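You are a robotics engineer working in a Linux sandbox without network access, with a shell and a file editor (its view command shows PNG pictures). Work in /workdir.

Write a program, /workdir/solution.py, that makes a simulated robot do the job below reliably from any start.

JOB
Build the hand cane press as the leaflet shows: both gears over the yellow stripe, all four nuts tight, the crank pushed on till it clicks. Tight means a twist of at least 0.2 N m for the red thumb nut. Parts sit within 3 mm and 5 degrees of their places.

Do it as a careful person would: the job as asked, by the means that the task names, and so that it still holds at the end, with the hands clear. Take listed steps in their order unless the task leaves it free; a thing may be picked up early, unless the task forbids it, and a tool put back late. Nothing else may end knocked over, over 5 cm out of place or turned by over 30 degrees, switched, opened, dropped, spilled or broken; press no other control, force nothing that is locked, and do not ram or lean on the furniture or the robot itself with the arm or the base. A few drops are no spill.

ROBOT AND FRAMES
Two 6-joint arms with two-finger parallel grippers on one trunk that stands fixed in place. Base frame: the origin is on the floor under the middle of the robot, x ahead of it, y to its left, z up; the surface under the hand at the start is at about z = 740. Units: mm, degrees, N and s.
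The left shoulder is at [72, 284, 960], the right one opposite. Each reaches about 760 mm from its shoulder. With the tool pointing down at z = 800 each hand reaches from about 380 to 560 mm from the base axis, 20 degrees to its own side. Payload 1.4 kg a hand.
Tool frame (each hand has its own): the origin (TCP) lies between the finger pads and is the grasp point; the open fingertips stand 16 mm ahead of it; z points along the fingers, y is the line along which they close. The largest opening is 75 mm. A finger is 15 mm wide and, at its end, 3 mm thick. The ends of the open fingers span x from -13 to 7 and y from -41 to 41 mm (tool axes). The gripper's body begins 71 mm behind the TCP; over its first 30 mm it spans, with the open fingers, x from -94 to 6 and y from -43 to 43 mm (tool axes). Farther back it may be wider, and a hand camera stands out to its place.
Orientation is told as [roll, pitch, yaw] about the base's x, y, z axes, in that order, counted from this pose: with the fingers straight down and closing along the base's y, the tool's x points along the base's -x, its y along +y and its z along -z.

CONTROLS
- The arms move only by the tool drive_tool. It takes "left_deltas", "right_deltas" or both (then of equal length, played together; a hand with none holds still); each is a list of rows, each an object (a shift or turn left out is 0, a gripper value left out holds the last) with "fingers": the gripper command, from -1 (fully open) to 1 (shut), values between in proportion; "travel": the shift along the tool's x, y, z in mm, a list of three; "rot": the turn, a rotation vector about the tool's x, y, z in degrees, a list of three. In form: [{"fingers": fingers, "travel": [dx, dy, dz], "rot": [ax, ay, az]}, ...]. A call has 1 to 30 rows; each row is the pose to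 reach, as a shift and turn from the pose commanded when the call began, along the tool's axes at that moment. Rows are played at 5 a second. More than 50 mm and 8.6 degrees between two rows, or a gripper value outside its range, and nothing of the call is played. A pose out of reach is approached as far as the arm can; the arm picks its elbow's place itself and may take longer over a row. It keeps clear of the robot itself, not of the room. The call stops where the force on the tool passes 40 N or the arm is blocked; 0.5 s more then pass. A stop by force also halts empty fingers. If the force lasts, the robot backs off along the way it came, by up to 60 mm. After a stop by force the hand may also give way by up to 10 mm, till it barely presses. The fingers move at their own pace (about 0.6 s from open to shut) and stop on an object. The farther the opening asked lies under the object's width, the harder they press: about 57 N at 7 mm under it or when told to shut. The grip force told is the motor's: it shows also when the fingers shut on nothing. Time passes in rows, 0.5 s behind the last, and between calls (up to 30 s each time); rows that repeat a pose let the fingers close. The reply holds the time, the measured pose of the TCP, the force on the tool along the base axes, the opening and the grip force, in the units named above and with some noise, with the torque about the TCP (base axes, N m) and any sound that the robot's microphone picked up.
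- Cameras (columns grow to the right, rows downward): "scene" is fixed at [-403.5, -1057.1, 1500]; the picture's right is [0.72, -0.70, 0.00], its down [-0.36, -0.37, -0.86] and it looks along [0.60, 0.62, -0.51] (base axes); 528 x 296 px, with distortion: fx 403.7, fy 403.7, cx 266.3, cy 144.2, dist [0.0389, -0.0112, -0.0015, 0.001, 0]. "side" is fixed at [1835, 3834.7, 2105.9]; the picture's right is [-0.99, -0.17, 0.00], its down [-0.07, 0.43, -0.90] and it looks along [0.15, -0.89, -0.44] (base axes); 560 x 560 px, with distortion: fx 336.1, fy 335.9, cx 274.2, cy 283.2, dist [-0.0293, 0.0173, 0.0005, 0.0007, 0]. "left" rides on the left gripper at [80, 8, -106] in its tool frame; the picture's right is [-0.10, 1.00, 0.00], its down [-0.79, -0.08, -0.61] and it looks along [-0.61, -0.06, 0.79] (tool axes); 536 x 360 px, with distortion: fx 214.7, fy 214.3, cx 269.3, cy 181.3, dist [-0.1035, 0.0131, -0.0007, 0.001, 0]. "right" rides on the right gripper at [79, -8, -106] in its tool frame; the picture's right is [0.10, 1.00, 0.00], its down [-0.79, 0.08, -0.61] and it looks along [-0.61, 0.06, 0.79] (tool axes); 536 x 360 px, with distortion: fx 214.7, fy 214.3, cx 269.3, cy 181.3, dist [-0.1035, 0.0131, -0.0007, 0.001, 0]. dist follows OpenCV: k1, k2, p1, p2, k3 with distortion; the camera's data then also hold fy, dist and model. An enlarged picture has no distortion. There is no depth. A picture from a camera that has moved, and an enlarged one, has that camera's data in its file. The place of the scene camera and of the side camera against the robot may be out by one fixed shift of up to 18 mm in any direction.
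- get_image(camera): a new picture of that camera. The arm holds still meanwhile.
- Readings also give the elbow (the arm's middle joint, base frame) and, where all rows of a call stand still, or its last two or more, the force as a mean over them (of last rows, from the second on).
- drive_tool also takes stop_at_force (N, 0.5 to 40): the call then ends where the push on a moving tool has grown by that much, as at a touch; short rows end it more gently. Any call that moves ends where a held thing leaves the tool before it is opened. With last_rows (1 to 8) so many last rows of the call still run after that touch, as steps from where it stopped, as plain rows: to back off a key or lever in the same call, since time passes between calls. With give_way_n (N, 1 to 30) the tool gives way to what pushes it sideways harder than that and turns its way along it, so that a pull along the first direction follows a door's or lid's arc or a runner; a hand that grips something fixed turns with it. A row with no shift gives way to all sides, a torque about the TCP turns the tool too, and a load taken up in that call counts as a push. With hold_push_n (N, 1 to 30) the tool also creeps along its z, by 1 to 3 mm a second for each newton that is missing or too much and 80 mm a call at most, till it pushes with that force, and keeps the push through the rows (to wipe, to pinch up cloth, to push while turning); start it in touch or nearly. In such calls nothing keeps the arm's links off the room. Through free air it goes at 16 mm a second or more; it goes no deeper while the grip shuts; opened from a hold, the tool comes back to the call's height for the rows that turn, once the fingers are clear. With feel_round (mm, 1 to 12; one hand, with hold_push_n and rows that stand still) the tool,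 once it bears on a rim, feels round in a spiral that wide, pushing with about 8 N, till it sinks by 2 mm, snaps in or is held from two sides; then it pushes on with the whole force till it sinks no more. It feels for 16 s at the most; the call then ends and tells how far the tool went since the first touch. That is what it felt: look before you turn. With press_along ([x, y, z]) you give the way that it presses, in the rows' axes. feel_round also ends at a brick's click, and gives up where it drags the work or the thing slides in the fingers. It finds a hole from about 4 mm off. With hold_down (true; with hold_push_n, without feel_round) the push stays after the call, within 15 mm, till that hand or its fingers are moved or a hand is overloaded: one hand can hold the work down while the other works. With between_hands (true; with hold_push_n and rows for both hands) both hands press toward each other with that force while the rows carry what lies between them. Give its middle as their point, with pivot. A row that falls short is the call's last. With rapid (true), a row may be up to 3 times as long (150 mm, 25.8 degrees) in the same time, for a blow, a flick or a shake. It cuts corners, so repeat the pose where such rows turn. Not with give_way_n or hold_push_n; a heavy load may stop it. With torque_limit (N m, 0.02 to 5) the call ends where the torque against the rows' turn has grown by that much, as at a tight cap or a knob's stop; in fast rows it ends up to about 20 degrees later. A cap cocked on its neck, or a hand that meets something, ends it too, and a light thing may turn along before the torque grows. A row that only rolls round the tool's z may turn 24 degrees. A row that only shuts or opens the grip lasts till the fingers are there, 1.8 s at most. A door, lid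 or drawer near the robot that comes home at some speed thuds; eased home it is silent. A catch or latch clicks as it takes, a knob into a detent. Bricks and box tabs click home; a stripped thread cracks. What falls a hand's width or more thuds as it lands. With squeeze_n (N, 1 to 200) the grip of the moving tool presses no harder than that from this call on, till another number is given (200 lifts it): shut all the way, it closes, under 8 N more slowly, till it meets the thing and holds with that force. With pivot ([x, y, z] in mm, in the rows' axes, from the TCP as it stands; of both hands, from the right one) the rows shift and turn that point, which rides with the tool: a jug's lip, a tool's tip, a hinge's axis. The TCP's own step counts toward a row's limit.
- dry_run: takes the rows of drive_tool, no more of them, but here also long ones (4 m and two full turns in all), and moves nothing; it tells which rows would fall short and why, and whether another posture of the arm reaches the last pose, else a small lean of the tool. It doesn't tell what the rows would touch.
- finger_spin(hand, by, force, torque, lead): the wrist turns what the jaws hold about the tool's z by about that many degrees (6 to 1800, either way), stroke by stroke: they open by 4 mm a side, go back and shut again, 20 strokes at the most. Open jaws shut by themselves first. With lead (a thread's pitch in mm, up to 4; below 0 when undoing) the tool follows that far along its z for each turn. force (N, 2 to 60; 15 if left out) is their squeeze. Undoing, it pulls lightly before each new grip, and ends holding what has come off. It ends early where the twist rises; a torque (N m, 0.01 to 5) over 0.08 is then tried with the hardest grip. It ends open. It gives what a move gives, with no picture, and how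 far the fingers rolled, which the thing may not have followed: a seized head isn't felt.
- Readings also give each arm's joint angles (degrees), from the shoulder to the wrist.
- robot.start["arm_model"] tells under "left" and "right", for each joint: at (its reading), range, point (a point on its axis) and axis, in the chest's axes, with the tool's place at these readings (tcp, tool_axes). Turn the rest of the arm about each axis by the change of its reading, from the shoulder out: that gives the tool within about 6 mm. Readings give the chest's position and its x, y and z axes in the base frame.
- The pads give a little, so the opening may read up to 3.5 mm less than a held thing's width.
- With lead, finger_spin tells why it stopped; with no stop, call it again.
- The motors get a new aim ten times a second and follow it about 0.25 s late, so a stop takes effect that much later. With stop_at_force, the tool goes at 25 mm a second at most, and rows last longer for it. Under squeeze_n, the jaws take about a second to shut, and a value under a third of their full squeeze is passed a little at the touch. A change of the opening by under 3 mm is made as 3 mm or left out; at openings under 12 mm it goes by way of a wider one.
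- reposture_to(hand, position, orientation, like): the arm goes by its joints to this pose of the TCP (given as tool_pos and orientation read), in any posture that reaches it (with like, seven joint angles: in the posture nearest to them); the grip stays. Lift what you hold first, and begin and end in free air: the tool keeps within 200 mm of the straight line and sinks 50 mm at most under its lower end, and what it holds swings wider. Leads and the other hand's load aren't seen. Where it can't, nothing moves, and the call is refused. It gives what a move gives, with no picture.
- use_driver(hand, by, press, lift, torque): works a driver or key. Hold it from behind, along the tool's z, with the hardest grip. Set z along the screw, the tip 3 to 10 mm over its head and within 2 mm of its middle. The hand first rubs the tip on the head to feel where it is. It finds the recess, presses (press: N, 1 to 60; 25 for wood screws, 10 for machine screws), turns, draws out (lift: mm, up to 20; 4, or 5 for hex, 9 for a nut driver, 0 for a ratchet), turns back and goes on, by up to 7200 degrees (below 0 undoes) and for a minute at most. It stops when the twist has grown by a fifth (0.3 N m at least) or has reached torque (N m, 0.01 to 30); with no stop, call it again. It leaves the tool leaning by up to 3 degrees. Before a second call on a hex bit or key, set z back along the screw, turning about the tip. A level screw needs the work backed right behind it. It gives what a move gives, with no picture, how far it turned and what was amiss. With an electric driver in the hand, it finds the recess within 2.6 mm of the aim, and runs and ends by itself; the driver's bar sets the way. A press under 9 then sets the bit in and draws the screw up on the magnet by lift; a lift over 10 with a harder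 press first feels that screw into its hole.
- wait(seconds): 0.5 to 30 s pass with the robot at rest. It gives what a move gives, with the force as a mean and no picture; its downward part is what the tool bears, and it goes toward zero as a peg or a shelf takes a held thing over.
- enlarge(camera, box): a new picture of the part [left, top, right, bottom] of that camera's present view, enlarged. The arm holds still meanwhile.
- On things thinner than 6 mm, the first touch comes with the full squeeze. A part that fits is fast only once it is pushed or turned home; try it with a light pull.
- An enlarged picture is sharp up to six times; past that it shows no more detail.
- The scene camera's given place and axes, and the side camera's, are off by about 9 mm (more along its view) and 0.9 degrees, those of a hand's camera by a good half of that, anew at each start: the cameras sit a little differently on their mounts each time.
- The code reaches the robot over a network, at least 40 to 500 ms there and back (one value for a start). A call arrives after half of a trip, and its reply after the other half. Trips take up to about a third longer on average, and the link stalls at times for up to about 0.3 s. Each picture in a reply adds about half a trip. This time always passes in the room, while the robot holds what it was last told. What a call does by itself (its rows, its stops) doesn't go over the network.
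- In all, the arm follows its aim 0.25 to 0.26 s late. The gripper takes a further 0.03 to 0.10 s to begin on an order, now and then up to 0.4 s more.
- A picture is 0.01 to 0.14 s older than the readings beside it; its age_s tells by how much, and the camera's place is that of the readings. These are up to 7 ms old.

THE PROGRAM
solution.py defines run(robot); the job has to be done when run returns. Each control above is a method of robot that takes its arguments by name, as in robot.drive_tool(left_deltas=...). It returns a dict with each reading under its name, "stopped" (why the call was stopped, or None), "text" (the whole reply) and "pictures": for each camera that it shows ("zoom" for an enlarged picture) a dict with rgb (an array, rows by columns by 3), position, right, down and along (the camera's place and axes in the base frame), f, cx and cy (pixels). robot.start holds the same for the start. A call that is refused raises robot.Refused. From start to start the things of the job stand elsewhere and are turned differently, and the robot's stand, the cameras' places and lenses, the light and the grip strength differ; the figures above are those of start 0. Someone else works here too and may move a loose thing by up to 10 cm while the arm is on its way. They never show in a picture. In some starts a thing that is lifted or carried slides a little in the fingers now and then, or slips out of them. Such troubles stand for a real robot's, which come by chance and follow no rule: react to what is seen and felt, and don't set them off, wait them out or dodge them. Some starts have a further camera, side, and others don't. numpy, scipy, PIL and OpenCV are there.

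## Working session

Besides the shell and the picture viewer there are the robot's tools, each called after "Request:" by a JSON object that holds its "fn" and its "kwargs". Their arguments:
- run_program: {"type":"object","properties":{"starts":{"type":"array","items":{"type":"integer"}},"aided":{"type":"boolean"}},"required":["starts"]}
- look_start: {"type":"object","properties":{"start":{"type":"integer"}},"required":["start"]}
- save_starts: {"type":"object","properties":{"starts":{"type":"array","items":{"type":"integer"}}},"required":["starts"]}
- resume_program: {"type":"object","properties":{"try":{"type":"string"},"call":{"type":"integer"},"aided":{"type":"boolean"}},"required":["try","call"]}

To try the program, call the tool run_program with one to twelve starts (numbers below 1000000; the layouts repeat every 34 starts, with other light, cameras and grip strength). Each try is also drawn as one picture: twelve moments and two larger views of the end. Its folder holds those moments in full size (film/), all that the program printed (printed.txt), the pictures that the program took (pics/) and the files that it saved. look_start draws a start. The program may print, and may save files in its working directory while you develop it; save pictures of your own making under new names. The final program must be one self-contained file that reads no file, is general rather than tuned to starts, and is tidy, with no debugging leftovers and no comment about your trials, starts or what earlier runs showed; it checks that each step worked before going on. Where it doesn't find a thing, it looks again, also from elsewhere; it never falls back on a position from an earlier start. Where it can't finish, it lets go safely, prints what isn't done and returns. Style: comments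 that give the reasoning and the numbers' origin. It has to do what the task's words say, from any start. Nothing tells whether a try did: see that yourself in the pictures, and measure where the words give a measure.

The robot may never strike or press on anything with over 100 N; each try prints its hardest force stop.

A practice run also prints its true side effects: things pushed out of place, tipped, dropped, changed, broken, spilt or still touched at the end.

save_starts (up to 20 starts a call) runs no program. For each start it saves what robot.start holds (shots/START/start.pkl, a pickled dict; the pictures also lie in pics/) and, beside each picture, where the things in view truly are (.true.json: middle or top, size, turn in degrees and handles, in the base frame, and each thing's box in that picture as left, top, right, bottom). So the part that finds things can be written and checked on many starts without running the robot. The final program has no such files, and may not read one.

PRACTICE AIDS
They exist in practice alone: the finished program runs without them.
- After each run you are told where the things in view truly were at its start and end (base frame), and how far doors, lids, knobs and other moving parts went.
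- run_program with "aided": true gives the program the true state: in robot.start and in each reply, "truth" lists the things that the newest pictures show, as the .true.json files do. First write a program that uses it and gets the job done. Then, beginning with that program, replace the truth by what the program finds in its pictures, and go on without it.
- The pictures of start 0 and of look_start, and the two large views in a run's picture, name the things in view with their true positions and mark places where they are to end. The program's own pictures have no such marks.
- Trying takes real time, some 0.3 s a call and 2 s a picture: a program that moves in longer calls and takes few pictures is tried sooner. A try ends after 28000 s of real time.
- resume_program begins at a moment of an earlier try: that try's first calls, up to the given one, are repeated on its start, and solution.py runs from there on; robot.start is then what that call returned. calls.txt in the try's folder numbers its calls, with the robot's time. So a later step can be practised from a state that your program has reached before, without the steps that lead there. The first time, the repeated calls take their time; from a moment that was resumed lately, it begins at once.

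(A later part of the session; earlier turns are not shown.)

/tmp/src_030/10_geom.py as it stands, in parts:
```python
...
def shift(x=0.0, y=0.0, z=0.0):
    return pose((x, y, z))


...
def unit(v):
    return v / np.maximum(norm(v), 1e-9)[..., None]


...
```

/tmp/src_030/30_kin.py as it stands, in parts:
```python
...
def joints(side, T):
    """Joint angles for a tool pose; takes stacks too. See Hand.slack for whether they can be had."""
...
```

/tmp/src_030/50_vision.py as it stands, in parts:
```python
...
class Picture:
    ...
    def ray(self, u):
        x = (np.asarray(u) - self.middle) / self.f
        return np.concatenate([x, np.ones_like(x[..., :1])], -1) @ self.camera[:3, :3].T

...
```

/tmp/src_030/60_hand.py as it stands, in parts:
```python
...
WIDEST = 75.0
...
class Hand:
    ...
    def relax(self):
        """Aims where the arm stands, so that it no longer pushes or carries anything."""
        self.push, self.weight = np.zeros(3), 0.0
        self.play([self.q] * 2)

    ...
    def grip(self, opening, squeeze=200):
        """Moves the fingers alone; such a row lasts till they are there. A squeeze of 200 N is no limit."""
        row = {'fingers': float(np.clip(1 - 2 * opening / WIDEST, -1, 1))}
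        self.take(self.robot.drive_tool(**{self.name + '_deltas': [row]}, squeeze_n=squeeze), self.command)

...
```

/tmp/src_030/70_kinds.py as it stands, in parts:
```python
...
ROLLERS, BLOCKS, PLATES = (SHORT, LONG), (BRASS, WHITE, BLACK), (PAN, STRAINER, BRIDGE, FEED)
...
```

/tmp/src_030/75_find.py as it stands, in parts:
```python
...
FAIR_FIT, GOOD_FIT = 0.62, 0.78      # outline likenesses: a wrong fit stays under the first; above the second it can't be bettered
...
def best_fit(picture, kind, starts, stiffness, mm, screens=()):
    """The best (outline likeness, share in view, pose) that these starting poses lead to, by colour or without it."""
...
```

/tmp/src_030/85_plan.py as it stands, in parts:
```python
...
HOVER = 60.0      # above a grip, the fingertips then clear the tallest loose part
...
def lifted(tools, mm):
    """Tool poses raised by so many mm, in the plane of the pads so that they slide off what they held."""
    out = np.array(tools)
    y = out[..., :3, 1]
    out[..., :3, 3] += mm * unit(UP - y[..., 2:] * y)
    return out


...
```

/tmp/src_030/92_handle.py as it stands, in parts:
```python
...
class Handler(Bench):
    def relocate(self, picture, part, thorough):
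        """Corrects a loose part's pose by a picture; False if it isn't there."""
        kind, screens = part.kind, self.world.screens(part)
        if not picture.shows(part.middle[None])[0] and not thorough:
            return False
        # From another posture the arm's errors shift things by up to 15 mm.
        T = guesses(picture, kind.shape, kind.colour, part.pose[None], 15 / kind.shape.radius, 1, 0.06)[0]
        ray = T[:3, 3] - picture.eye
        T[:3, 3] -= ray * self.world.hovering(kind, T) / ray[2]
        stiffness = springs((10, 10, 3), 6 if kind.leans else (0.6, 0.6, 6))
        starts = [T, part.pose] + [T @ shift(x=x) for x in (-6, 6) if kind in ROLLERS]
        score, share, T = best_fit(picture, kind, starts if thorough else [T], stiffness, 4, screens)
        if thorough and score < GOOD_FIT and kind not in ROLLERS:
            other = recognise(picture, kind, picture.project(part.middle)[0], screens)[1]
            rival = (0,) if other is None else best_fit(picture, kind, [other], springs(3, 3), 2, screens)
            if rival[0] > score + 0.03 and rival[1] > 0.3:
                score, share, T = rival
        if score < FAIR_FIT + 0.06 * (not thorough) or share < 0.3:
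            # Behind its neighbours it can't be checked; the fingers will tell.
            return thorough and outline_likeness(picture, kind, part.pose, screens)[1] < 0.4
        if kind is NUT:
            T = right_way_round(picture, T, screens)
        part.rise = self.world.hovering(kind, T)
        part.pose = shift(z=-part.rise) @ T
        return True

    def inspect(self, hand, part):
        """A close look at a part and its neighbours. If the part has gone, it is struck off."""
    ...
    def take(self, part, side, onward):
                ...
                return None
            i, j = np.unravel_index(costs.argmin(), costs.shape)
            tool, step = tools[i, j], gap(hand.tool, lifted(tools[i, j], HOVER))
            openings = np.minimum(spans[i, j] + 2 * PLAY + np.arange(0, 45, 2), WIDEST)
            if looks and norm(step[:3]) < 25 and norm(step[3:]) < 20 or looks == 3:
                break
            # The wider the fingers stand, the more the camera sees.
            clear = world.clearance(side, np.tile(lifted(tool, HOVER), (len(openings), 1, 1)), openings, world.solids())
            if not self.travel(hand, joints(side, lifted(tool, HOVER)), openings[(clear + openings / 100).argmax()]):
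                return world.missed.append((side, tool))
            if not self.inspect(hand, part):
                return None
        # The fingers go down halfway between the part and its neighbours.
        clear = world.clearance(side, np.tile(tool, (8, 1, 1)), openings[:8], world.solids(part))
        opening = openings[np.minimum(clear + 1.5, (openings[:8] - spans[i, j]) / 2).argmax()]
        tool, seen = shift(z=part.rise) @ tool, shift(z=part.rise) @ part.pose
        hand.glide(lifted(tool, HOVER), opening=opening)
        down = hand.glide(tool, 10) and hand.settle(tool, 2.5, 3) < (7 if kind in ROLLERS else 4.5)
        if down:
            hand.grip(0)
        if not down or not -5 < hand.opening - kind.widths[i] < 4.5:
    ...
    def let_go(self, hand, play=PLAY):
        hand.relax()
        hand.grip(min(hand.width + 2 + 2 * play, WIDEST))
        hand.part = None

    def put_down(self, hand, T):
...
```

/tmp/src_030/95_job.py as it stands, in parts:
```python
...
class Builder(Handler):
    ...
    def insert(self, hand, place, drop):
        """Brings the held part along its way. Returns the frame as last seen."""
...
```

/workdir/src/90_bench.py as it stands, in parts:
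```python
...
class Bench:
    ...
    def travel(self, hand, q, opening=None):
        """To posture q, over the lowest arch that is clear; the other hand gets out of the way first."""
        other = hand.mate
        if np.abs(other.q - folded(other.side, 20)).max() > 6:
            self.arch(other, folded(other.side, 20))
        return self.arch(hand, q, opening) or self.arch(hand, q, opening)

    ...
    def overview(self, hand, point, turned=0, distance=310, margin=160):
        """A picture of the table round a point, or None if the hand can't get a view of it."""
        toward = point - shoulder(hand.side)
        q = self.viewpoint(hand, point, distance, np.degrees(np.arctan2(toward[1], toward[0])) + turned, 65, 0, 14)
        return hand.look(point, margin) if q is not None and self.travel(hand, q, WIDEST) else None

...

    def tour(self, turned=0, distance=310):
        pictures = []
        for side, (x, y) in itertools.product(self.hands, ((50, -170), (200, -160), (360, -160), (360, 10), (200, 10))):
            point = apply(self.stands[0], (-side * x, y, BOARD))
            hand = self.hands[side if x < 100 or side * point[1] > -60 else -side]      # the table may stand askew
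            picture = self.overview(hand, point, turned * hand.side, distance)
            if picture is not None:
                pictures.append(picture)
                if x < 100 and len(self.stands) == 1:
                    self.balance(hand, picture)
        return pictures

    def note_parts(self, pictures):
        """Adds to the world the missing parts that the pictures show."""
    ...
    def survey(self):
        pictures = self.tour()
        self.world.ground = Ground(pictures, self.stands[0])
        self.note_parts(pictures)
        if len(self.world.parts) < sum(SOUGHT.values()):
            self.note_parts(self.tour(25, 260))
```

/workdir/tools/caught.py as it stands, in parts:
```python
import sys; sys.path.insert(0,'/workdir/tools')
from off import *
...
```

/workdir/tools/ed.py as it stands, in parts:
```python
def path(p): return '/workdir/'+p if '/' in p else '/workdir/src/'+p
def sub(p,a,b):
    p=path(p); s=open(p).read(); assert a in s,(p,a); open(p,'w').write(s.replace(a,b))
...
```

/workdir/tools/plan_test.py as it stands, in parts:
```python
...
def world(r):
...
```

```bash
cd /workdir && cat src/80_grips.py src/85_plan.py
```

```text
# ----------------------------------------------------------------------------
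# The room that a hand takes up, the grips on each kind of part, and the parts' places
# ----------------------------------------------------------------------------
PLAY = 5.0        # room between each open finger and the part
AMPLE = 8.0       # more clearance than this makes no difference


def hand_samples():
    """Points on one finger, and on the rest of the hand, each with the margin it needs as a fourth column."""
    tip = prism('z', [16], [(-6, 0), (6, 0), (6, 3), (-6, 3)])      # the fingertips stand 16 mm ahead of the TCP
    first, *others = finger_pieces(0)
    end, root = Shape([np.vstack([tip, first]), others[0]], pitch=4), Shape(others[1:], pitch=9)
    finger = [np.vstack([s.points[s.sharp], s.skin]) for s in (end, root)]
    finger = np.vstack([np.c_[p, np.full(len(p), margin)] for p, margin in zip(finger, (0.5, 1.5))])
    body = Shape([box((-91, 4), (-40, 40), (-98, -70))], pitch=9)
    rack = box(np.linspace(-91, 3, 12), np.linspace(-36, 36, 9), [-69])      # close enough together to meet a stud
    rest = [(np.vstack([body.points, body.skin, rack]), 5), (lathe('z', [(z, 22) for z in range(-110, -200, -15)], (-44, 0), 10), 12),
            (np.linspace((-20, 0, -124), (80, 0, -116), 12), 8), ([(86, y, -114) for y in (-8, 8)], 14)]      # wrist, camera
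    return finger, np.vstack([np.c_[p, np.full(len(p), margin)] for p, margin in rest])


FINGER_SAMPLES, BODY_SAMPLES = hand_samples()
HAND_SAMPLES = np.vstack([FINGER_SAMPLES, FINGER_SAMPLES * (1, -1, 1, 1), BODY_SAMPLES]).astype(np.float32)
HAND_OPENS = np.repeat(np.float32([0.5, -0.5, 0]), [len(FINGER_SAMPLES), len(FINGER_SAMPLES), len(BODY_SAMPLES)])
# A few of its outermost points, for a quick test against the table.
HAND_CORNERS = np.insert(np.vstack([prism('y', (-5, 5), [(7, 17), (-7, 17), (-15.5, 4), (96, -114)]),
                                    box((-96, 8), (-44, 44), (-102, -66))]), 3, 1, axis=1)


def hand_points(tools, openings):
    tools = np.asarray(tools, np.float32)
    points = HAND_SAMPLES[:, :3] @ tools[:, :3, :3].transpose(0, 2, 1) + tools[:, None, :3, 3]
    return points + (np.float32(openings).reshape(-1, 1) * HAND_OPENS)[..., None] * tools[:, None, :3, 1]


def room(points, margins, solids):
    """For each row of points, the least distance to the solids less the points' margins, at most AMPLE."""
    out = np.full(len(points), AMPLE)
    reach = AMPLE + margins
    for shape, T in solids:
        corners = apply(T, shape.probes)
        rows, columns = np.nonzero(points[..., 2] - reach < corners[:, 2].max())
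        near = points[rows, columns]
        for k in (0, 1):
            keep = np.abs(near[:, k] - corners[:, k].mean()) < np.ptp(corners[:, k]) / 2 + reach[columns]
            rows, columns, near = rows[keep], columns[keep], near[keep]
        for i in range(0, len(rows), 20000):
            part = slice(i, i + 20000)
            np.minimum.at(out, rows[part], shape.distance(apply(inv(T), near[part])) - margins[columns[part]])
    return out


def pinches(point, across, down, width, angles, backs, cost=0.0):
    """Grips that close along across, at point. The fingers point along down, turned about across by each
    of the angles; the TCP stays so many mm (backs) short of the point. Each is (tool pose, width, cost)."""
    for a, (rank, back), side in itertools.product(angles, enumerate(backs), (1, -1)):
        y, z = side * np.array(across), from_rotvec(np.array(across) * a) @ down
        yield pose(point - back * z, np.array([np.cross(y, z), y, z]).T), width, cost + 0.6 * rank


def give_grips(kind, *families):
    """Keeps the grips that differ and in which only the pads touch the part. kind.grips[i, j] is grip i on twin j."""
    tools, widths, costs = [np.array(a) for a in zip(*itertools.chain(*families))]
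    free = room(hand_points(tools, widths + 4), HAND_SAMPLES[:, 3], [(kind.shape, np.eye(4))]) > 0
    kept = []
    for i in np.flatnonzero(free):
        if not kept or np.abs((kind.twins @ tools[i])[:, None] - tools[kept]).max((2, 3)).min() > 0.01:
            kept.append(i)
    kind.grips, kind.widths, kind.grip_costs = kind.twins @ tools[kept][:, None], widths[kept], costs[kept]


def block_grips(half):
    """Across the faces, as it goes between the posts; or across a flange, to stand it up.

    To tip it over, the hand leans one way for taking it and the other way for setting it down; with
    its body toward the table, it can lean by little more than 35 degrees.
    """
    return (pinches((0, 0, half - 10), X_AXIS, -UP, 25, range(-180, 180, 10), (2, 6, 10, 14)),
            pinches((10.6, 0, half - 13.8), Y_AXIS, -X_AXIS, 40, range(-105, 106, 15), (0, 4), 2),
            *[pinches((9, 0, z), Y_AXIS, -X_AXIS, 40, np.arange(-65, 66, 5), (4, 8), 3) for z in (half - 6, 6 - half)])


def roller_grips():
    """Across the body. The gear draws the centre of weight some 10 mm its way."""
    return [pinches((x, 0, 0), Y_AXIS, -UP, 49, range(-50, 51, 10), (2,), ((x + 10) / 25) ** 2) for x in range(-40, 41, 10)]


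for block, half in ((BRASS, 13.8), (WHITE, 26.8), (BLACK, 12.8)):
    give_grips(block, *block_grips(half))
for roller in ROLLERS:
    give_grips(roller, *roller_grips())
give_grips(NUT, pinches((0, 0, 3), Y_AXIS, -UP, 26, range(-180, 180, 10), (6, 8)))
give_grips(BRIDGE, *[pinches((0, y, 3), X_AXIS, -UP, 22, range(-70, 71, 10), (6, 8.5, 11), y / 10) for y in (0, 15)])
give_grips(FEED, pinches((0, 0, 3), X_AXIS, -UP, 48, range(-70, 71, 10), (5, 7.5)),
           pinches((21, 0, 0), Y_AXIS, -UP, 31, range(-180, 180, 15), (3, 6, 10), 2))
give_grips(PAN, *[pinches((x, 0, 2), Y_AXIS, -UP, 56, range(-50, 51, 10), (5, 8), (x / 35) ** 2) for x in range(0, 45, 4)],
           pinches((53.3, 0, 6), X_AXIS, -UP, 1.1, range(-60, 61, 10), (6, 9), 3))
give_grips(STRAINER, pinches((0, 0, 7), X_AXIS, -UP, 40, range(-60, 61, 10), (8.5, 11)),
           pinches((0, 0, 7), Y_AXIS, -UP, 3, range(-50, 51, 10), (8.5, 11), 1))
give_grips(CRANK, *[pinches((x, 0, 0), rot('x', a) @ Y_AXIS, -X_AXIS, 25, range(-120, 121, 15), [back], x / 3 - 5)
                    for a in range(0, 180, 30) for x, back in ((15, 4), (18, 6), (19, 9))],
           pinches((12, 0, 0), X_AXIS, -UP, 24, range(-150, 151, 15), (3, 6), 3),
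           *[pinches((36, 0, -73), a, -X_AXIS, 20, range(-135, 136, 15), (5, 8), 4) for a in (Y_AXIS, UP)])


class Place:
    """Where a part belongs, in press axes. way: the offsets from there along which it comes in, the farthest
    first; the hand looks and corrects at those listed in stations. drop: how far it may slide down by itself.
    lean: by how many degrees it is tipped about x at each offset, and spin: by how many for good."""

    def __init__(self, kind, where, way, stations, drop=0.0, lean=(), spin=0):
        self.kind, self.pose, self.stations, self.drop = kind, pose(where, rot('x', spin)), stations, drop
        self.way = [pose(np.add(where, offset), rot('x', spin + a)) for offset, a in itertools.zip_longest(way, lean, fillvalue=0)]
        self.part, self.done = None, False


def from_above(kind, where, mouths, drop=0.0):
    """mouths: the heights of its underside at which to look; it starts clear of the studs."""
    foot = where[2] + kind.lowest(np.eye(3))
    return Place(kind, where, [(0, 0, z - foot) for z in (STUD_TOP + 22, *mouths)], range(1, len(mouths) + 1), drop)


def leaflet():
    """The leaflet's steps in their order, each a list of places. The heights stack up from the parts' sizes."""
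    sides, mouth = (CHEEK_X, -CHEEK_X), POST_TOP + 6
    return [[Place(PAN, (0, 0, FLOOR_TOP + 13.6), [(0, -85, 156), (0, 0, 152), (0, 0, 75), (0, 0, 14)], [1, 2], 3, (12, 12))],
            [from_above(STRAINER, (0, 0, FLOOR_TOP + 14), (mouth + 4, FLOOR_TOP + 35, FLOOR_TOP + 8), 3)],
            [from_above(BRASS, (x, 0, WALL_TOP + 15), (mouth,), 60) for x in sides],
            [from_above(SHORT, (0, 0, WALL_TOP + 29.5), (mouth, WALL_TOP + 32), 3)],
            [from_above(WHITE, (x, 0, WALL_TOP + 56), (mouth,), 30) for x in sides],
            [from_above(LONG, (0, 0, WALL_TOP + 83), (mouth, WALL_TOP + 86), 3)],
            [from_above(BLACK, (x, 0, WALL_TOP + 96), (mouth,), 22) for x in sides],
            [from_above(BRIDGE, (x, 0, POST_TOP + 7.5), (STUD_TOP + 5,), 3) for x in sides],
            [from_above(NUT, (x, y, POST_TOP + 22), (STUD_TOP + 4,)) for y in (STUD_Y, -STUD_Y) for x in sides],
            [Place(FEED, (0, PIN_Y, PIER_TOP + 12.5), [(0, -35, 110), (0, -35, 30), (0, -2, 23)], [2], 3)],
            # The roller turns, so one of these will do for the crank; best with its arm hanging down.
            [Place(CRANK, (86, 0, WALL_TOP + 83), [(45, 0, 40), (45, 0, 0), (23, 0, 0)], [2], spin=a) for a in range(-90, 121, 30)]]


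# ----------------------------------------------------------------------------
# Planning: which hand takes a part how, and where it is put down on the way
# ----------------------------------------------------------------------------
HOVER = 60.0      # above a grip, the fingertips then clear the tallest loose part
CRADLES = Shape(mirrored([box((56, 68), (-18, 18), (-32, 0))], 'x'), pitch=10)
# Turns of the tool about the middle of the pads that lower one finger, with or without drawing back by 3 mm.
SKEWS = [shift(z=7 - back) @ turn('x', a) @ shift(z=-7) for a in (12, -12, 24, -24) for back in (0, 3)]


def strain(room):
    """The cost of a posture with so many degrees left to the joints' limits."""
    return np.where(room > 4, (np.maximum(14 - room, 0) / 5) ** 2, np.inf)


def tightness(clearance):
    return np.where(clearance > 0, 4 * (1 - clearance / AMPLE) ** 2, np.inf)


def lifted(tools, mm):
    """Tool poses raised by so many mm, in the plane of the pads so that they slide off what they held."""
    out = np.array(tools)
    y = out[..., :3, 1]
    out[..., :3, 3] += mm * unit(UP - y[..., 2:] * y)
    return out


class World:
    """What is known to lie where."""

    def __init__(self, hands):
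        self.hands, self.press, self.ground, self.parts, self.fixtures = hands, None, None, [], []
        self.missed = []      # (side, tool pose) of the grips that came to nothing

    def solids(self, *without, press=None):
        press = self.press if press is None else press
        return ([(FRAME, press)] + self.fixtures +
                [(p.kind.shape, press @ p.pose if p.fitted else p.pose) for p in self.parts if p not in without])

    def screens(self, part, press=None):
        """What may hide a part from a camera."""
        return [(shape, T, 1.0) for shape, T in self.solids(part, press=press) if shape is not CRADLES]

    def hovering(self, kind, T):
        """How far a part at pose T would be above its rest on the table, a board or cradles."""
        if np.all(np.abs(apply(inv(self.press) @ T, kind.shape.middle)[:2]) < FRAME.probes[-1, :2]):
            return 0.0      # it lies in the press, at whatever height it shows
        corners = apply(T, kind.shape.corners)
        return (corners[:, 2] - self.ground.height(corners)).min() - CRADLE * (kind in ROLLERS)

    def clearance(self, side, tools, openings, solids, load=None, spare=0.0):
        """Of the hand and forearm at each tool pose, and of the points (tool axes) of what it holds.

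        It is reckoned up to AMPLE + spare.
        """
        q = joints(side, tools)
        reach, height = wrist_point(q)
        wrist = shoulder(side) + rot('z', q[:, 0])[..., 0] * (reach[:, None] + 20) + UP * height[:, None]
        knuckle = tools[:, :3, 3] - HAND * tools[:, :3, 2] - TCP_OFF_AXIS * tools[:, :3, 0]
        points, margins = [hand_points(tools, openings), np.stack([wrist, knuckle], 1)], [HAND_SAMPLES[:, 3], [48, 48]]
        if load is not None:
            points.append(load @ tools[:, :3, :3].transpose(0, 2, 1) + tools[:, None, :3, 3])
            margins.append(np.full(len(load), 3))
        points, margins = np.concatenate(points, 1).astype(np.float32), np.concatenate(margins)
        out = room(points, margins + spare, solids) + spare
        rows, columns = np.nonzero(points[..., 2] - margins < TABLE_Z + BOARD + AMPLE + spare)
        low = points[rows, columns]
        # A fingertip that brushes the table does no harm, so less room is wanted there.
        np.minimum.at(out, rows, 3 * (low[:, 2] - margins[columns] - self.ground.height(low)))
        # The robot's trunk ends about 175 mm ahead of its axis and 925 mm up.
        out = np.minimum(out, (np.maximum(points[..., 0] - 175, points[..., 2] - 925) - margins).min(1))
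        # The leaflet leans back by about a third of its height.
        some = points[:, ::7]
        return np.minimum(out, (25 + 0.35 * (some[..., 2] - TABLE_Z) - self.ground.beyond(some)).min(1))

    def reach_costs(self, side, tools, level=TABLE_Z):
        """The cost of each of these tool poses above a bare top at that level."""
        cost = np.full(tools.shape[:-2], np.inf)
        down = (tools[..., 2, 2] < -0.15) & (np.abs(tools[..., 2, 1]) < 0.9) & ((tools[..., 2, :] @ HAND_CORNERS.T).min(-1) > level)
        tools, slack = tools[down], self.hands[side].slack
        cost[down] = strain(np.minimum(slack(tools), slack(lifted(tools, HOVER)))) + (1 + tools[:, 2, 2]) ** 2 * 4
        return cost

    def table_costs(self, side, widths, tools, solids, wanted=True):
        """As reach_costs for the wanted ones of some grips, with the solids and the table in the way."""
        cost = np.where(np.reshape(wanted, (-1, 1)), self.reach_costs(side, tools), np.inf)
        for mm in (0, 25, HOVER):
            i, j = np.nonzero(cost < np.inf)
            if len(i):
                tight = tightness(self.clearance(side, lifted(tools[i, j], mm), np.minimum(widths[i] + 2 * PLAY, WIDEST), solids))
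                cost[i, j] += tight if mm == 0 else 0.2 * tight
        for tool in [T for other, T in self.missed if other == side]:
            cost += 8 * ((norm(tools[..., :3, 3] - tool[:3, 3]) < 30) & ((tools[..., :3, :3] * tool[:3, :3]).sum((-1, -2)) > 2.7))
        return cost

    def pick_costs(self, side, part, later=None, without=None):
        """The cost of each grip on a part where it lies, the tool's poses for them, and the part's span between the fingers.

        later: what each grip will cost afterward. Unless a good one fits square, the fingers may
        also close askew; the part then rights itself between the pads.
        """
        kind, wanted = part.kind, True if later is None else later < np.inf
        tools = part.pose @ kind.grips
        options = [(self.table_costs(side, kind.widths, tools, self.solids(part, without), wanted), tools, kind.widths)]
        if later is None or (options[0][0].min(1) + later).min() > later.min() + 12:
            skewed = [(tools @ skew, kind.widths, norm(gap(np.eye(4), skew))) for skew in SKEWS]
            for a in (15, -15, 30, -30, 45, -45)[:6 if kind in PLATES else 0 if kind in ROLLERS else 2]:
                swung = turn('z', a) @ tools
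                swung[..., :3, 3] += (tools - swung)[..., :3, :] @ (0, 0, 7, 1)
                skewed.append((swung, (kind.widths + 15 * np.sin(np.radians(abs(a)))) / np.cos(np.radians(a)), abs(a)))
            wanted = wanted & (options[0][0].min(1) == np.inf)
            options += [(self.table_costs(side, spans, other, self.solids(without), wanted) + 6 + degrees / 3, other, spans)
                        for other, spans, degrees in skewed]
        costs, tools, spans = [np.array(column) for column in zip(*options)]
        k, (i, j) = costs.argmin(0), np.indices(costs.shape[1:])
        return costs[k, i, j], tools[k, i, j], spans[k, i]

    def place_costs(self, side, place, press, hand=None):
        """The cost of each grip for fitting a part, and how far above its place the hand has to let go.

        Given a hand that holds it already, only that grip is judged, and by 3 mm and degrees more kindly.
        """
        kind, solids = place.kind, [(FRAME, press)] + [(p.kind.shape, press @ p.pose) for p in self.parts if p.fitted]
        grips, widths, grace = (kind.grips, kind.widths, 0) if hand is None else (inv(hand.held)[None, None], np.array([hand.width]), 3)
        corners = [*place.way, place.pose]
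        poses = corners[:1] + [T for a, b in zip(corners, corners[1:]) for T in line(a, b, 5 if place.drop > 10 else 15, 5)]
        cost = np.zeros(grips.shape[:2])
        drop, going = np.full(cost.shape, np.inf), np.ones(cost.shape, bool)
        if kind is CRANK:    # it is pushed on by its hub; the farther the wrist is off the shaft's line, the more it bends
            going = (norm(grips[..., 1:3, 3]) < 10 + 2 * grace) & (np.abs(grips[..., 0, 1]) < 0.5)
            cost = (norm((grips @ (-TCP_OFF_AXIS, 0, -HAND, 1))[..., 1:3]) / 60) ** 2 + angle(place.pose[:3, 2], UP) / 15
        for T in poses:
            i, j = np.nonzero(going)
            tools, offset = press @ T @ grips[i, j], T[:3, 3] - place.pose[:3, 3]
            here = strain(self.hands[side].slack(tools) + grace) + np.where(tools[:, 2, 2] < 0.1 + 0.05 * grace, 0, np.inf)
            ok = here < np.inf
            if ok.any():
                here[ok] += tightness(self.clearance(side, tools[ok], widths[i[ok]] + 7, solids) + 0.5 + grace)
            ok = here < (np.where(norm(offset) < place.drop, 2 + cost[i, j], np.inf) if place.drop > 10 else np.inf)
            going[i, j] = ok
            cost[i[ok], j[ok]], drop[i[ok], j[ok]] = np.maximum(cost[i, j], here)[ok], norm(offset)
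        if kind is NUT:      # the camera has to see its top from well above, and held upright it doesn't swivel
            sight_line = unit((grips @ self.hands[side].mount[:, 3])[..., :3])
            cost = cost + 8 * (1 + grips[..., 2, 2]) + (np.maximum(angle(sight_line, UP) - 45, 0) / 12) ** 2
        return np.where(drop <= place.drop + 0.1 + grace, cost + drop / 15, np.inf), drop

    def strokes(self, side, place, grip):
        """For every 5 degrees that a grip on a nut is turned clockwise, how much farther the hand can turn from there."""
        tools = self.press @ place.pose @ turn('z', -np.arange(0, 360, 5)) @ grip
        free = (self.hands[side].slack(tools) > 5) & (self.hands[side].slack(shift(z=35) @ tools) > 1)
        if free.any():
            free[free] = self.clearance(side, shift(z=3) @ tools[free], 42, self.solids(place.part)) > 0
        # A step must also be a short one for the wrist, which can't pass from one end of its roll to the other.
        q = joints(side, tools)
        free &= np.roll(free, -1) & (np.abs(np.roll(q, -1, axis=0) - q).max(1) < 20)
        return 5 * np.cumprod([np.roll(free, -k) for k in range(46)], axis=0).sum(0)

    def resting_places(self, kind, solids):
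        """Spots well inside the table's edge that are clear of the solids.

        Returns for each spot the poses in which a part could rest there, and their costs.
        """
        ground, shape, cells = self.ground, kind.shape, self.ground.cells.copy()
        cells[..., 2] = ground.height(cells)
        free = np.min([solid.distance(apply(inv(T), cells[::2, ::2] + (0, 0, z))) for solid, T in solids for z in (5, 25)], axis=0)
        spots = cells[::5, ::5].reshape(-1, 3)
        spots = spots[(ground.within(ground.table, spots) > min(shape.radius, 45) + 15) & (ground.beyond(spots) < -shape.radius)]
        rests = kind.flat[::1 if len(kind.twins) > 4 else 3]
        outlines = (box(*np.linspace(shape.probes[0], shape.probes[-1], 4).T) - shape.middle) @ rests.transpose(0, 2, 1)
        covered = spots[:, None, None, :2] + outlines[..., :2]      # by each spot and way of resting
        index = np.round((covered - cells[0, 0, :2]) @ ground.bench[:2, 1::-1] / (2 * ground.CELL)).astype(int)
        index = tuple(np.moveaxis(np.clip(index, 0, np.array(free.shape) - 1), -1, 0))
        clear, board = free[index].min(-1), ground.on_board(cells[::2, ::2])[index]
        cost = np.where(clear > 10, (np.maximum(60 - clear, 0) / 20) ** 2, np.inf) + (norm(spots[:, None, :2] - (400, 0)) / 250) ** 2
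        cost += 25 * ((board.min(-1) < 2) & (board.max(-1) > -8))      # on a board's edge it would lean
        cost += 3 * (1 - (rests[:, None] @ kind.twins[:, :3, :3])[..., 2, 2].max(-1))      # rather upright
        best = []
        for k in np.argsort(cost.min(1)):
            if len(best) < 24 and all(norm(spots[k] - spots[best]) > 44):
                best.append(k)
        return np.array([[pose(spot - R @ shape.middle * (1, 1, 0) - UP * kind.lowest(R), R) for R in rests] for spot in spots[best]]), cost[best]

    def stopover(self, part, starts, ends, keep_out=()):
        """Where to put a part down so that a hand can take it to its place from there.

        starts and ends: for each side, the costs of the grips for taking it now and for fitting it.
        Returns (cost, side, pose, that side's grip costs there), or None.
        """
        kind, solids = part.kind, self.solids(part) + list(keep_out)
        poses, extra = self.resting_places(kind, solids)
        reach = {side: np.vstack([self.reach_costs(side, some[:, None, None] @ kind.grips, some[0, 2, 3] + kind.lowest(some[0, :3, :3])).min(-1)
                                  for some in poses]) for side in starts}
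        spots, poses, extra = np.indices(extra.shape)[0].ravel(), poses.reshape(-1, 4, 4), extra.ravel()
        first, last = [{side: cost.min(1) + kind.grip_costs for side, cost in costs.items()} for costs in (starts, ends)]

        def cheapest(costs, there):
            return np.min([(costs[side] + there[side]).min(-1) for side in there], axis=0)

        def total(there):
            return cheapest(first, there) + np.minimum(cheapest(last, there), 80)

        # A grip that won't do for fitting it may still do for carrying it on to a second stop.
        onward = extra + cheapest(last, reach)
        last = {side: np.minimum(last[side], 25 + kind.grip_costs + (reach[side] + onward[:, None]).min(0)) for side in reach}
        bounds = extra + total(reach)
        best, tried = (np.inf,), np.zeros(spots[-1] + 1)
        for k in np.argsort(bounds):
            if bounds[k] >= best[0] - 3 or tried.sum() >= 30 and best[0] < np.inf:
                break
            if tried[spots[k]] < (4 if best[0] < np.inf else 10):
                tried[spots[k]] += 1
                wanted = {side: (first[side] < np.inf) | (last[side] + reach[side][k] < bounds[k] + 8) for side in starts}
                there = {side: self.table_costs(side, kind.widths, poses[k] @ kind.grips, solids, wanted[side]) for side in starts}
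                cost = extra[k] + total({side: there[side].min(1) for side in there})
                if cost < best[0]:
                    side = min(there, key=lambda side: (first[side] + there[side].min(1)).min())
                    best = (cost, side, poses[k], there[side])
        return best if best[0] < np.inf else None
```

```bash
cd /workdir && cat > /tmp/e31.py <<'EOF'
import sys; sys.path.insert(0,'/workdir/tools')
from ed import *
# 1 second tour
sub('90_bench.py','''    def tour(self, turned=0, distance=310):
        pictures = []
        for side, (x, y) in itertools.product(self.hands, ((50, -170), (200, -160), (360, -160), (360, 10), (200, 10))):
''','''    def tour(self, again=False):
        """Pictures of the whole table; the second time from nearer, from another side, and out to its rims."""
        spots = (((50, -200), (190, -240), (350, -240), (450, -90), (350, 10), (280, -110), (190, -20)) if again else
                 ((50, -170), (200, -160), (360, -160), (360, 10), (200, 10)))      # from the frame's first stand
        pictures = []
        for side, (x, y) in itertools.product(self.hands, spots):
''')
sub('90_bench.py','picture = self.overview(hand, point, turned * hand.side, distance)','picture = self.overview(hand, point, 25 * hand.side, 260) if again else self.overview(hand, point)')
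sub('90_bench.py','self.note_parts(self.tour(25, 260))','self.note_parts(self.tour(again=True))')
sub('95_job.py','self.note_parts(self.tour(25, 260))','self.note_parts(self.tour(again=True))')
# 2 relocate
sub('92_handle.py','''        if thorough and score < GOOD_FIT and kind not in ROLLERS:
            other = recognise''','''        if thorough and score < GOOD_FIT:      # along the line of sight a fit sticks most easily
            starts = [T] + [shift(*mm * unit(ray[:2])) @ T for mm in (-12, -6, 6, 12)]
            score, share, T = best_fit(picture, kind, starts, stiffness, 4, screens)
        if thorough and score < GOOD_FIT and kind not in ROLLERS:
            other = recognise''')
sub('92_handle.py','''            if not self.travel(hand, joints(side, lifted(tool, HOVER)), openings[(clear + openings / 100).argmax()]):
                return world.missed.append((side, tool))
            if not self.inspect(hand, part):
                return None
''','''            there = self.travel(hand, joints(side, lifted(tool, HOVER)), openings[(clear + openings / 100).argmax()])
            if not there or not self.inspect(hand, part):
                return world.missed.append((side, tool))
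''')
# 3 let_go
sub('92_handle.py','''        hand.relax()
        hand.grip(min(hand.width + 2 + 2 * play, WIDEST))
        hand.part = None
''','''        opening = min(hand.width + 2 + 2 * play, WIDEST)
        hand.relax()
        hand.grip(opening)
        if hand.width + 5 < hand.opening < opening - 2:      # the fingers' backs have met something and would wedge there
            hand.grip(hand.opening - 3)
        hand.part = None
''')
EOF
python3 /tmp/e31.py; cat src/75_find.py | sed -n 1,266p; cat tools/lg.sh
```

```text
# ----------------------------------------------------------------------------
# Recognising parts in a picture
# ----------------------------------------------------------------------------
FAIR_FIT, GOOD_FIT = 0.62, 0.78      # outline likenesses: a wrong fit stays under the first; above the second it can't be bettered


def smoothness(picture, kind, skin):
    """Lowers the likeness of a part of plain steel on a striped patch: a roller's flutes offer edges to any model."""
    if not kind.shape.shiny:
        return 1.0
    u = picture.project(skin)[0][None]
    level = sample(picture.rgb, u) + 25
    return 1 - 0.4 * ramp(np.median(np.hypot(norm(sample(picture.gx, u) / level), norm(sample(picture.gy, u) / level))), 0.08, 0.14)


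def likeness(picture, kind, T, screens=()):
    """How well the picture bears out a part at pose T, from 0 to 1, and the share of it that is in view."""
    edges = Edges(picture, kind.shape, T, 3, kind.colour, screens)
    seen = kind.shape.seen_skin(apply(inv(T), picture.eye), 150)
    skin = apply(T, kind.shape.skin[seen[kind.shape.coloured(seen, T[2, :3])]])
    skin = skin[picture.shows(skin, screens)]
    if edges.count < 20 or len(skin) < 10:
        return 0.0, 0.0
    met = (edges.weight * np.exp(-0.5 * (edges.offset / 1.2) ** 2)).sum(1)
    met = met / (met + 0.1)
    tint = sample(picture.colour(kind.colour), picture.project(skin)[0][None]).mean()
    rim = edges.outline / (edges.outline.sum() + 1)
    around = sample(picture.colour(kind.colour), (edges.u + 5 * edges.n)[None])[0] @ rim
    score = (met.mean() + met @ rim) / 2 * (0.4 + 0.6 * tint) * (1 - 0.3 * ramp(around, 0.25, 0.6))
    return score * smoothness(picture, kind, skin), edges.share


def outline_likeness(picture, kind, T, screens=()):
    """As likeness, for a close look at a part that is expected there: glare or shade may spoil much of its colour."""
    edges = Edges(picture, kind.shape, T, 4, None, screens)
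    skin = apply(T, kind.shape.skin[kind.shape.seen_skin(apply(inv(T), picture.eye), 150)])
    skin = skin[picture.shows(skin, screens)]
    if edges.outline.sum() < 15 or edges.count < 20 or len(skin) < 10:
        return 0.0, 0.0
    # The models are true to about 0.45 mm.
    met = (edges.weight * np.exp(-0.5 * (edges.offset / max(1.2, 0.45 * picture.scale(T[:3, 3]))) ** 2)).sum(1)
    met = met / (met + 0.1)
    tint = sample(picture.colour(kind.colour), picture.project(skin)[0][None]).mean()
    score = (met.mean() + met[edges.outline].mean()) / 2 * (1.2 if kind in ROLLERS else 1)      # teeth make a ragged outline
    return score * ramp(tint, -0.25, 0.35) * smoothness(picture, kind, skin), edges.share


def refine(picture, kind, T, stiffness, mm, screens=(), belief=None):
    """Fits a part whose edges may lie so many mm off in the picture."""
    per_mm = picture.scale(apply(T, kind.shape.middle))
    reaches = np.geomspace(max(mm * per_mm, 4), 3, 3 + (mm * per_mm > 12)).astype(int)
    T = fit(picture, kind.shape, T, stiffness, reaches, kind.colour, screens, belief, 200)[0]
    if kind is NUT and per_mm > 3:      # from near, its ribs show; glare often hides the red of its top
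        return max([fit(picture, kind.shape, T @ turn('z', a), stiffness, (8, 5, 3, 3), None, screens) for a in (0, 10, -10)],
                   key=lambda found: found[1])[0]
    return T


def best_fit(picture, kind, starts, stiffness, mm, screens=()):
    """The best (outline likeness, share in view, pose) that these starting poses lead to, by colour or without it."""
    found = []
    for T in starts:
        per_mm = picture.scale(apply(T, kind.shape.middle))
        plain = fit(picture, kind.shape, T, stiffness, np.geomspace(max(mm * per_mm, 4), 3, 4).astype(int), None, screens, None, 200)[0]
        for other in (refine(picture, kind, T, stiffness, mm, screens), plain):
            found.append((*outline_likeness(picture, kind, other, screens), other))
    return max(found, key=lambda entry: entry[0])


def right_way_round(picture, T, screens=()):
    """A nut's pose T, turned over if need be: its outline fits either way, but only one end shows the brass boss."""
    over, slant = T @ shift(z=4) @ turn('x', 180), unit(apply(inv(T), picture.eye))[2]
    boss_first, top_first = (T, over) if slant < 0 else (over, T)
    ring = apply(boss_first, prism('z', [-8], circle(6.4, (0, 0), 24)))
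    ring = ring[picture.shows(ring, screens)]
    if abs(slant) < 0.25 or len(ring) < 6:
        return T
    return boss_first if sample(picture.colour('brass'), picture.project(ring)[0][None]).mean() > 0.45 else top_first


def recognise(picture, kind, pixel, screens=()):
    """The best (likeness, pose) for a part of this kind that lies on the table at about this pixel."""
    shape, best = kind.shape, (0.0, None)
    foot = TABLE_Z + BOARD + (CRADLE if kind in ROLLERS else -2)      # rollers lie in cradles; a few parts are off the boards
    for leaning in (False, True)[:1 + kind.leans]:
        turns = kind.any_way() if leaning else kind.flat
        middles = turns @ shape.middle
        poses = np.tile(np.eye(4), (len(turns), 1, 1))
        poses[:, :3, :3] = turns
        poses[:, :3, 3] = picture.on_level(np.tile(pixel, (len(turns), 1)), foot - kind.lowest(turns) + middles[:, 2]) - middles
        for T in guesses(picture, shape, kind.colour, poses, 0.5, 8 if leaning else 4, 0.08):
            T[:3, 3] += (picture.eye - T[:3, 3]) * (foot - kind.lowest(T[:3, :3]) - T[2, 3]) / (picture.eye - T[:3, 3])[2]
            T = refine(picture, kind, T, springs((10, 10, 3), 10 if leaning else (0.6, 0.6, 10)), 0.1 * shape.radius + 2, screens)
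            score, share = likeness(picture, kind, T, screens)
            # Most parts lie flat and the right way up; a part that is mostly hidden proves little.
            score *= min(1, 0.1 + share) * (1 - 0.04 * leaning - 0.08 * ramp((T @ kind.twins)[:, 2, 2].max(), 0.7, -0.5))
            score *= 1 - 0.5 * ramp(abs(T[2, 3] + kind.lowest(T[:3, :3]) - foot), 10, 25)
            if score > best[0]:
                best = (score, T)
        if best[0] > kind.sure + 0.05 or best[0] < 0.25:
            break
    return best


def outline_mask(picture, shape, T):
    mask = np.zeros(picture.size[::-1], np.uint8)
    for piece in shape.pieces:
        u, depth = picture.project(apply(T, piece))
        if depth.min() > 20:
            cv2.fillConvexPoly(mask, cv2.convexHull(np.clip(u, -5000, 5000).round().astype(np.int32)), 1)
    spare = int(np.clip(4 * picture.f / picture.project(apply(T, shape.middle))[1], 1, 20))      # 4 mm
    return cv2.dilate(mask, np.ones((2 * spare + 1,) * 2)) > 0


def spots(picture, kind, zone, most):
    """Pixels in the zone (a mask) round which there is enough of the kind's colour to be such a part."""
    scale = 0.25
    tint = picture.shrunk(picture.colour(kind.colour) * zone, scale)
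    rows, columns = np.indices(tint.shape)
    pixels = (np.dstack([columns, rows]) + 0.5) / scale - 0.5
    per_mm = scale * picture.f / picture.project(picture.on_level(pixels, TABLE_Z + 20))[1]
    sides = np.sort(np.ptp(kind.shape.corners, axis=0))
    sigma = 0.5 * kind.shape.radius * np.median(per_mm)
    # The colour's area within a Gaussian window, against that of the part's smallest face.
    area = cv2.GaussianBlur(tint / per_mm ** 2, (0, 0), sigma, borderType=cv2.BORDER_CONSTANT) * 2 * np.pi * sigma ** 2
    found = []
    while len(found) < most and area.max() > 0.3 * sides[0] * sides[1]:
        at = np.unravel_index(area.argmax(), area.shape)
        found.append(pixels[at])
        area[np.hypot(rows - at[0], columns - at[1]) < 0.7 * np.sqrt(sides[1] * sides[2]) * per_mm[at]] = 0
    return found


class Part:
    def __init__(self, kind, T):
        self.kind, self.pose, self.fitted = kind, T, False
        self.rise = 0.0      # how much higher than that it showed in the last close look, by the arm's errors

    @property
    def middle(self):
        return apply(self.pose, self.kind.shape.middle)

    def overlaps(self, other):
        """Whether the two would fill the same room, so that one of them is a mistake."""
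        small, large = sorted((self, other), key=lambda part: part.kind.shape.radius)
        points = apply(inv(large.pose) @ small.pose, small.kind.shape.skin[::5])
        return np.mean(large.kind.shape.distance(points) < 3) > 0.3


class Ground:
    """The table top and the two boards as convex outlines in the base's x and y, from their colours."""
    CELL = 3.0

    def __init__(self, pictures, bench):
        self.bench = bench
        cells = np.stack(np.meshgrid(np.arange(-570, 570, self.CELL), np.arange(-390, 240, self.CELL), [BOARD / 2]), -1)[:, :, 0]
        self.cells = apply(bench, cells)
        votes = np.zeros((3,) + cells.shape[:2])
        for picture in pictures:
            u, depth = picture.project(self.cells)
            hidden = np.any([outline_mask(picture, shape, T) for shape, T, _ in picture.screens + [(FRAME, bench, 0)]], axis=0)
            weight = picture.inside(u) * (1 - sample(hidden.astype(np.float32), u)) * (300 / np.maximum(depth, 150)) ** 4
            votes += weight * np.array([np.ones_like(weight), *[sample(picture.colour(c), u) for c in ('wood', 'board')]])
        seen, wood, board = votes
        board = self.patches(board > 0.5 * seen + 0.01, 5)
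        self.boards = [self.rectangle(self.cells[half]) for half in (board & (cells[..., 0] < 0), board & (cells[..., 0] > 0))
                       if half.sum() * self.CELL ** 2 > 100 ** 2]
        self.table = cv2.convexHull(self.cells[board | self.patches(wood > 0.5 * seen + 0.01, 11)][:, :2].astype(np.float32))[:, 0]

    def patches(self, mask, thinnest):
        """A mask without streaks under so many cells wide, and without patches under 60 mm square."""
        mask = cv2.morphologyEx(mask.astype(np.uint8), cv2.MORPH_CLOSE, np.ones((3, 3)))
        labels, stats = cv2.connectedComponentsWithStats(cv2.morphologyEx(mask, cv2.MORPH_OPEN, np.ones((thinnest,) * 2)))[1:3]
        return (labels > 0) & (stats[:, 4] * self.CELL ** 2 > 60 ** 2)[labels]

    @staticmethod
    def rectangle(points):
        """The rectangle round the points along whose sides most of them lie; parts may hide its corners."""
        turns = rot('z', np.arange(0, 90, 0.5))[:, :2, :2]
        turned = points[::3, :2] @ turns
        low, high = turned.min(1), turned.max(1)
        k = ((turned < low[:, None] + 10) | (turned > high[:, None] - 10)).sum((1, 2)).argmax()
        return np.array([low[k], (high[k, 0], low[k, 1]), high[k], (low[k, 0], high[k, 1])]) @ turns[k].T

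    @staticmethod
    def within(outline, points):
        """How far points lie inside a convex outline, in mm."""
        inward = unit((np.roll(outline, -1, axis=0) - outline) @ [[0, 1], [-1, 0]])
        inward *= np.sign(np.sum((outline.mean(0) - outline) * inward, axis=1))[:, None]
        return (points[..., :2] @ inward.T - np.sum(outline * inward, axis=1)).min(-1)

    def on_board(self, points):
        return np.max([self.within(b, points) for b in self.boards] + [np.full(points.shape[:-1], -1e3)], axis=0)

    def height(self, points):
        """The level of what lies beneath; a board's edge is known to a few mm only."""
        return TABLE_Z + BOARD * ramp(self.on_board(points), -5, -1)

    def beyond(self, points):
        """How far points lie behind the far edge of the nearer board, where the leaflet and the wall begin."""
        local = apply(inv(self.bench), points)
        ends = [apply(inv(self.bench), np.c_[b, np.zeros(4)]) for b in self.boards]
        far = [max([e[:, 1].max() for e in ends if s * e[:, 0].mean() > 0] + [80]) for s in (-1, 1)]
        return local[..., 1] - np.where(local[..., 0] < -150, far[0], far[1])

    def zone(self, picture):
        """The pixels in which a part that lies on the table could show."""
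        points = picture.on_level(np.dstack(np.indices(picture.size[::-1])[::-1]), TABLE_Z + 15)
        return (self.within(self.table, points) > -15) & (self.beyond(points) < 12)


def long_end(pictures, T):
    """How much steel shows where only the long roller has a shaft; the two are alike otherwise."""
    steel = [0.5]
    for picture in pictures:
        if picture.shows(apply(T, [(-50, 0, 0), (100, 0, 0)])).all():
            end = apply(refine(picture, SHORT, T, springs(5, 2), 6), [(x, 0, 0) for x in range(84, 101, 2)])
            steel.append(sample(picture.colour(SHORT.colour), picture.project(end)[0][None]).mean())
    return np.mean(steel)


def find_parts(pictures, ground, press, known):
    """Looks for all parts that are not among the known ones; returns those found."""
    zones, screens, parts = [ground.zone(picture) for picture in pictures], [], list(known)

    def explain(shape, T):
        screens.append((shape, T, 1.0))
        for picture, zone in zip(pictures, zones):
            zone &= ~outline_mask(picture, shape, T)

    for picture, zone in zip(pictures, zones):
        for shape, T, _ in picture.screens:
            zone &= ~outline_mask(picture, shape, T)
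    for shape, T in [(FRAME, press)] + [(part.kind.shape, part.pose) for part in known]:
        explain(shape, T)

    def possible(part):
        return (ground.within(ground.table, part.middle) > -8 and ground.beyond(part.middle) < 5
                and not any(part.overlaps(other) for other in parts))

    # First the sure matches of all kinds, so that no weak one takes the spot of another kind's part.
    tried = {kind: [] for kind in SOUGHT}
    for doubt, kind in itertools.product((0, 0.1, 0.2), SOUGHT):
        for _ in range(SOUGHT[kind] - sum(kind is (SHORT if part.kind is LONG else part.kind) for part in parts)):
            # Spots far from a picture's border go first: there the whole part shows.
            places = [(picture, u) for picture, zone in zip(pictures, zones) for u in spots(picture, kind, zone, 4)]
            places.sort(key=lambda place: -np.minimum(place[1], place[0].size - place[1]).min() / place[0].f)
            for picture, u in places:
                if not any(other is picture and norm(spot - u) < 12 for _, _, other, spot in tried[kind]):
                    score, T = recognise(picture, kind, u, screens)
                    tried[kind].append((score, Part(kind, T), picture, u))
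                    if score > kind.sure and possible(Part(kind, T)):
                        break
            fits = [entry for entry in tried[kind] if entry[0] > kind.sure - doubt and possible(entry[1])]
            if not fits:
                break
            parts.append(max(fits, key=lambda entry: entry[0])[1])
            explain(kind.shape, parts[-1].pose)
    rollers = [part for part in parts[len(known):] if part.kind is SHORT]
    if rollers and not any(part.kind is LONG for part in known):
        ends = [long_end(pictures, part.pose) for part in rollers]
        if max(ends) > 0.5 or sum(part.kind is SHORT for part in parts) == 2:
            rollers[np.argmax(ends)].kind = LONG
    return parts[len(known):]


#!/bin/bash
# lg.sh RUN from to [grep -v pattern] [width]
awk -v a=$2 -v b=$3 '$1>=a && $1<=b' /workdir/runs/$1/log.txt | grep -vE "${4:-@@@}" | sed 's/  */ /g; s/\[ /[/g; s/ \]/]/g' | cut -c1-${5:-150}
```

```bash
cd /workdir && grep -n "stop" runs/030_start60/log.txt | head -20; grep -n -i "force" runs/030_start60/printed.txt | head
```

```text
1045: 458         !! drive_tool stopped in row 8 (right hand): the force on the tool passed its limit at 40 N (the readings are from after the stop); the commanded pose is now the measured one stopped in row 8 (right hand): the force on the tool passed its limit at 40 N (the readings are from after the stop); the commanded pose is now the measured one
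1351: 616     !! drive_tool stopped in row 4 (right hand): the torque grew by the amount asked; the commanded pose is now the measured one stopped in row 4 (right hand): the torque grew by the amount asked; the commanded pose is now the measured one
1365: 626       !! drive_tool stopped in row 6 (right hand): the torque grew by the amount asked; the commanded pose is now the measured one stopped in row 6 (right hand): the torque grew by the amount asked; the commanded pose is now the measured one
1539: 734     !! drive_tool stopped in row 4 (left hand): the torque grew by the amount asked; the commanded pose is now the measured one stopped in row 4 (left hand): the torque grew by the amount asked; the commanded pose is now the measured one
1553: 744       !! drive_tool stopped in row 6 (left hand): the torque grew by the amount asked; the commanded pose is now the measured one stopped in row 6 (left hand): the torque grew by the amount asked; the commanded pose is now the measured one
1758: 873     !! drive_tool stopped in row 17 (right hand): the torque grew by the amount asked; the commanded pose is now the measured one stopped in row 17 (right hand): the torque grew by the amount asked; the commanded pose is now the measured one
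1772: 883       !! drive_tool stopped in row 8 (right hand): the torque grew by the amount asked; the commanded pose is now the measured one stopped in row 8 (right hand): the torque grew by the amount asked; the commanded pose is now the measured one
1798: 905     !! drive_tool stopped in row 3 (right hand): the torque grew by the amount asked; the commanded pose is now the measured one stopped in row 3 (right hand): the torque grew by the amount asked; the commanded pose is now the measured one
1812: 915       !! drive_tool stopped in row 4 (right hand): the torque grew by the amount asked; the commanded pose is now the measured one stopped in row 4 (right hand): the torque grew by the amount asked; the commanded pose is now the measured one
2046:1060     !! drive_tool stopped in row 21 (left hand): the torque grew by the amount asked; the commanded pose is now the measured one stopped in row 21 (left hand): the torque grew by the amount asked; the commanded pose is now the measured one
2060:1070       !! drive_tool stopped in row 7 (left hand): the torque grew by the amount asked; the commanded pose is now the measured one stopped in row 7 (left hand): the torque grew by the amount asked; the commanded pose is now the measured one
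```

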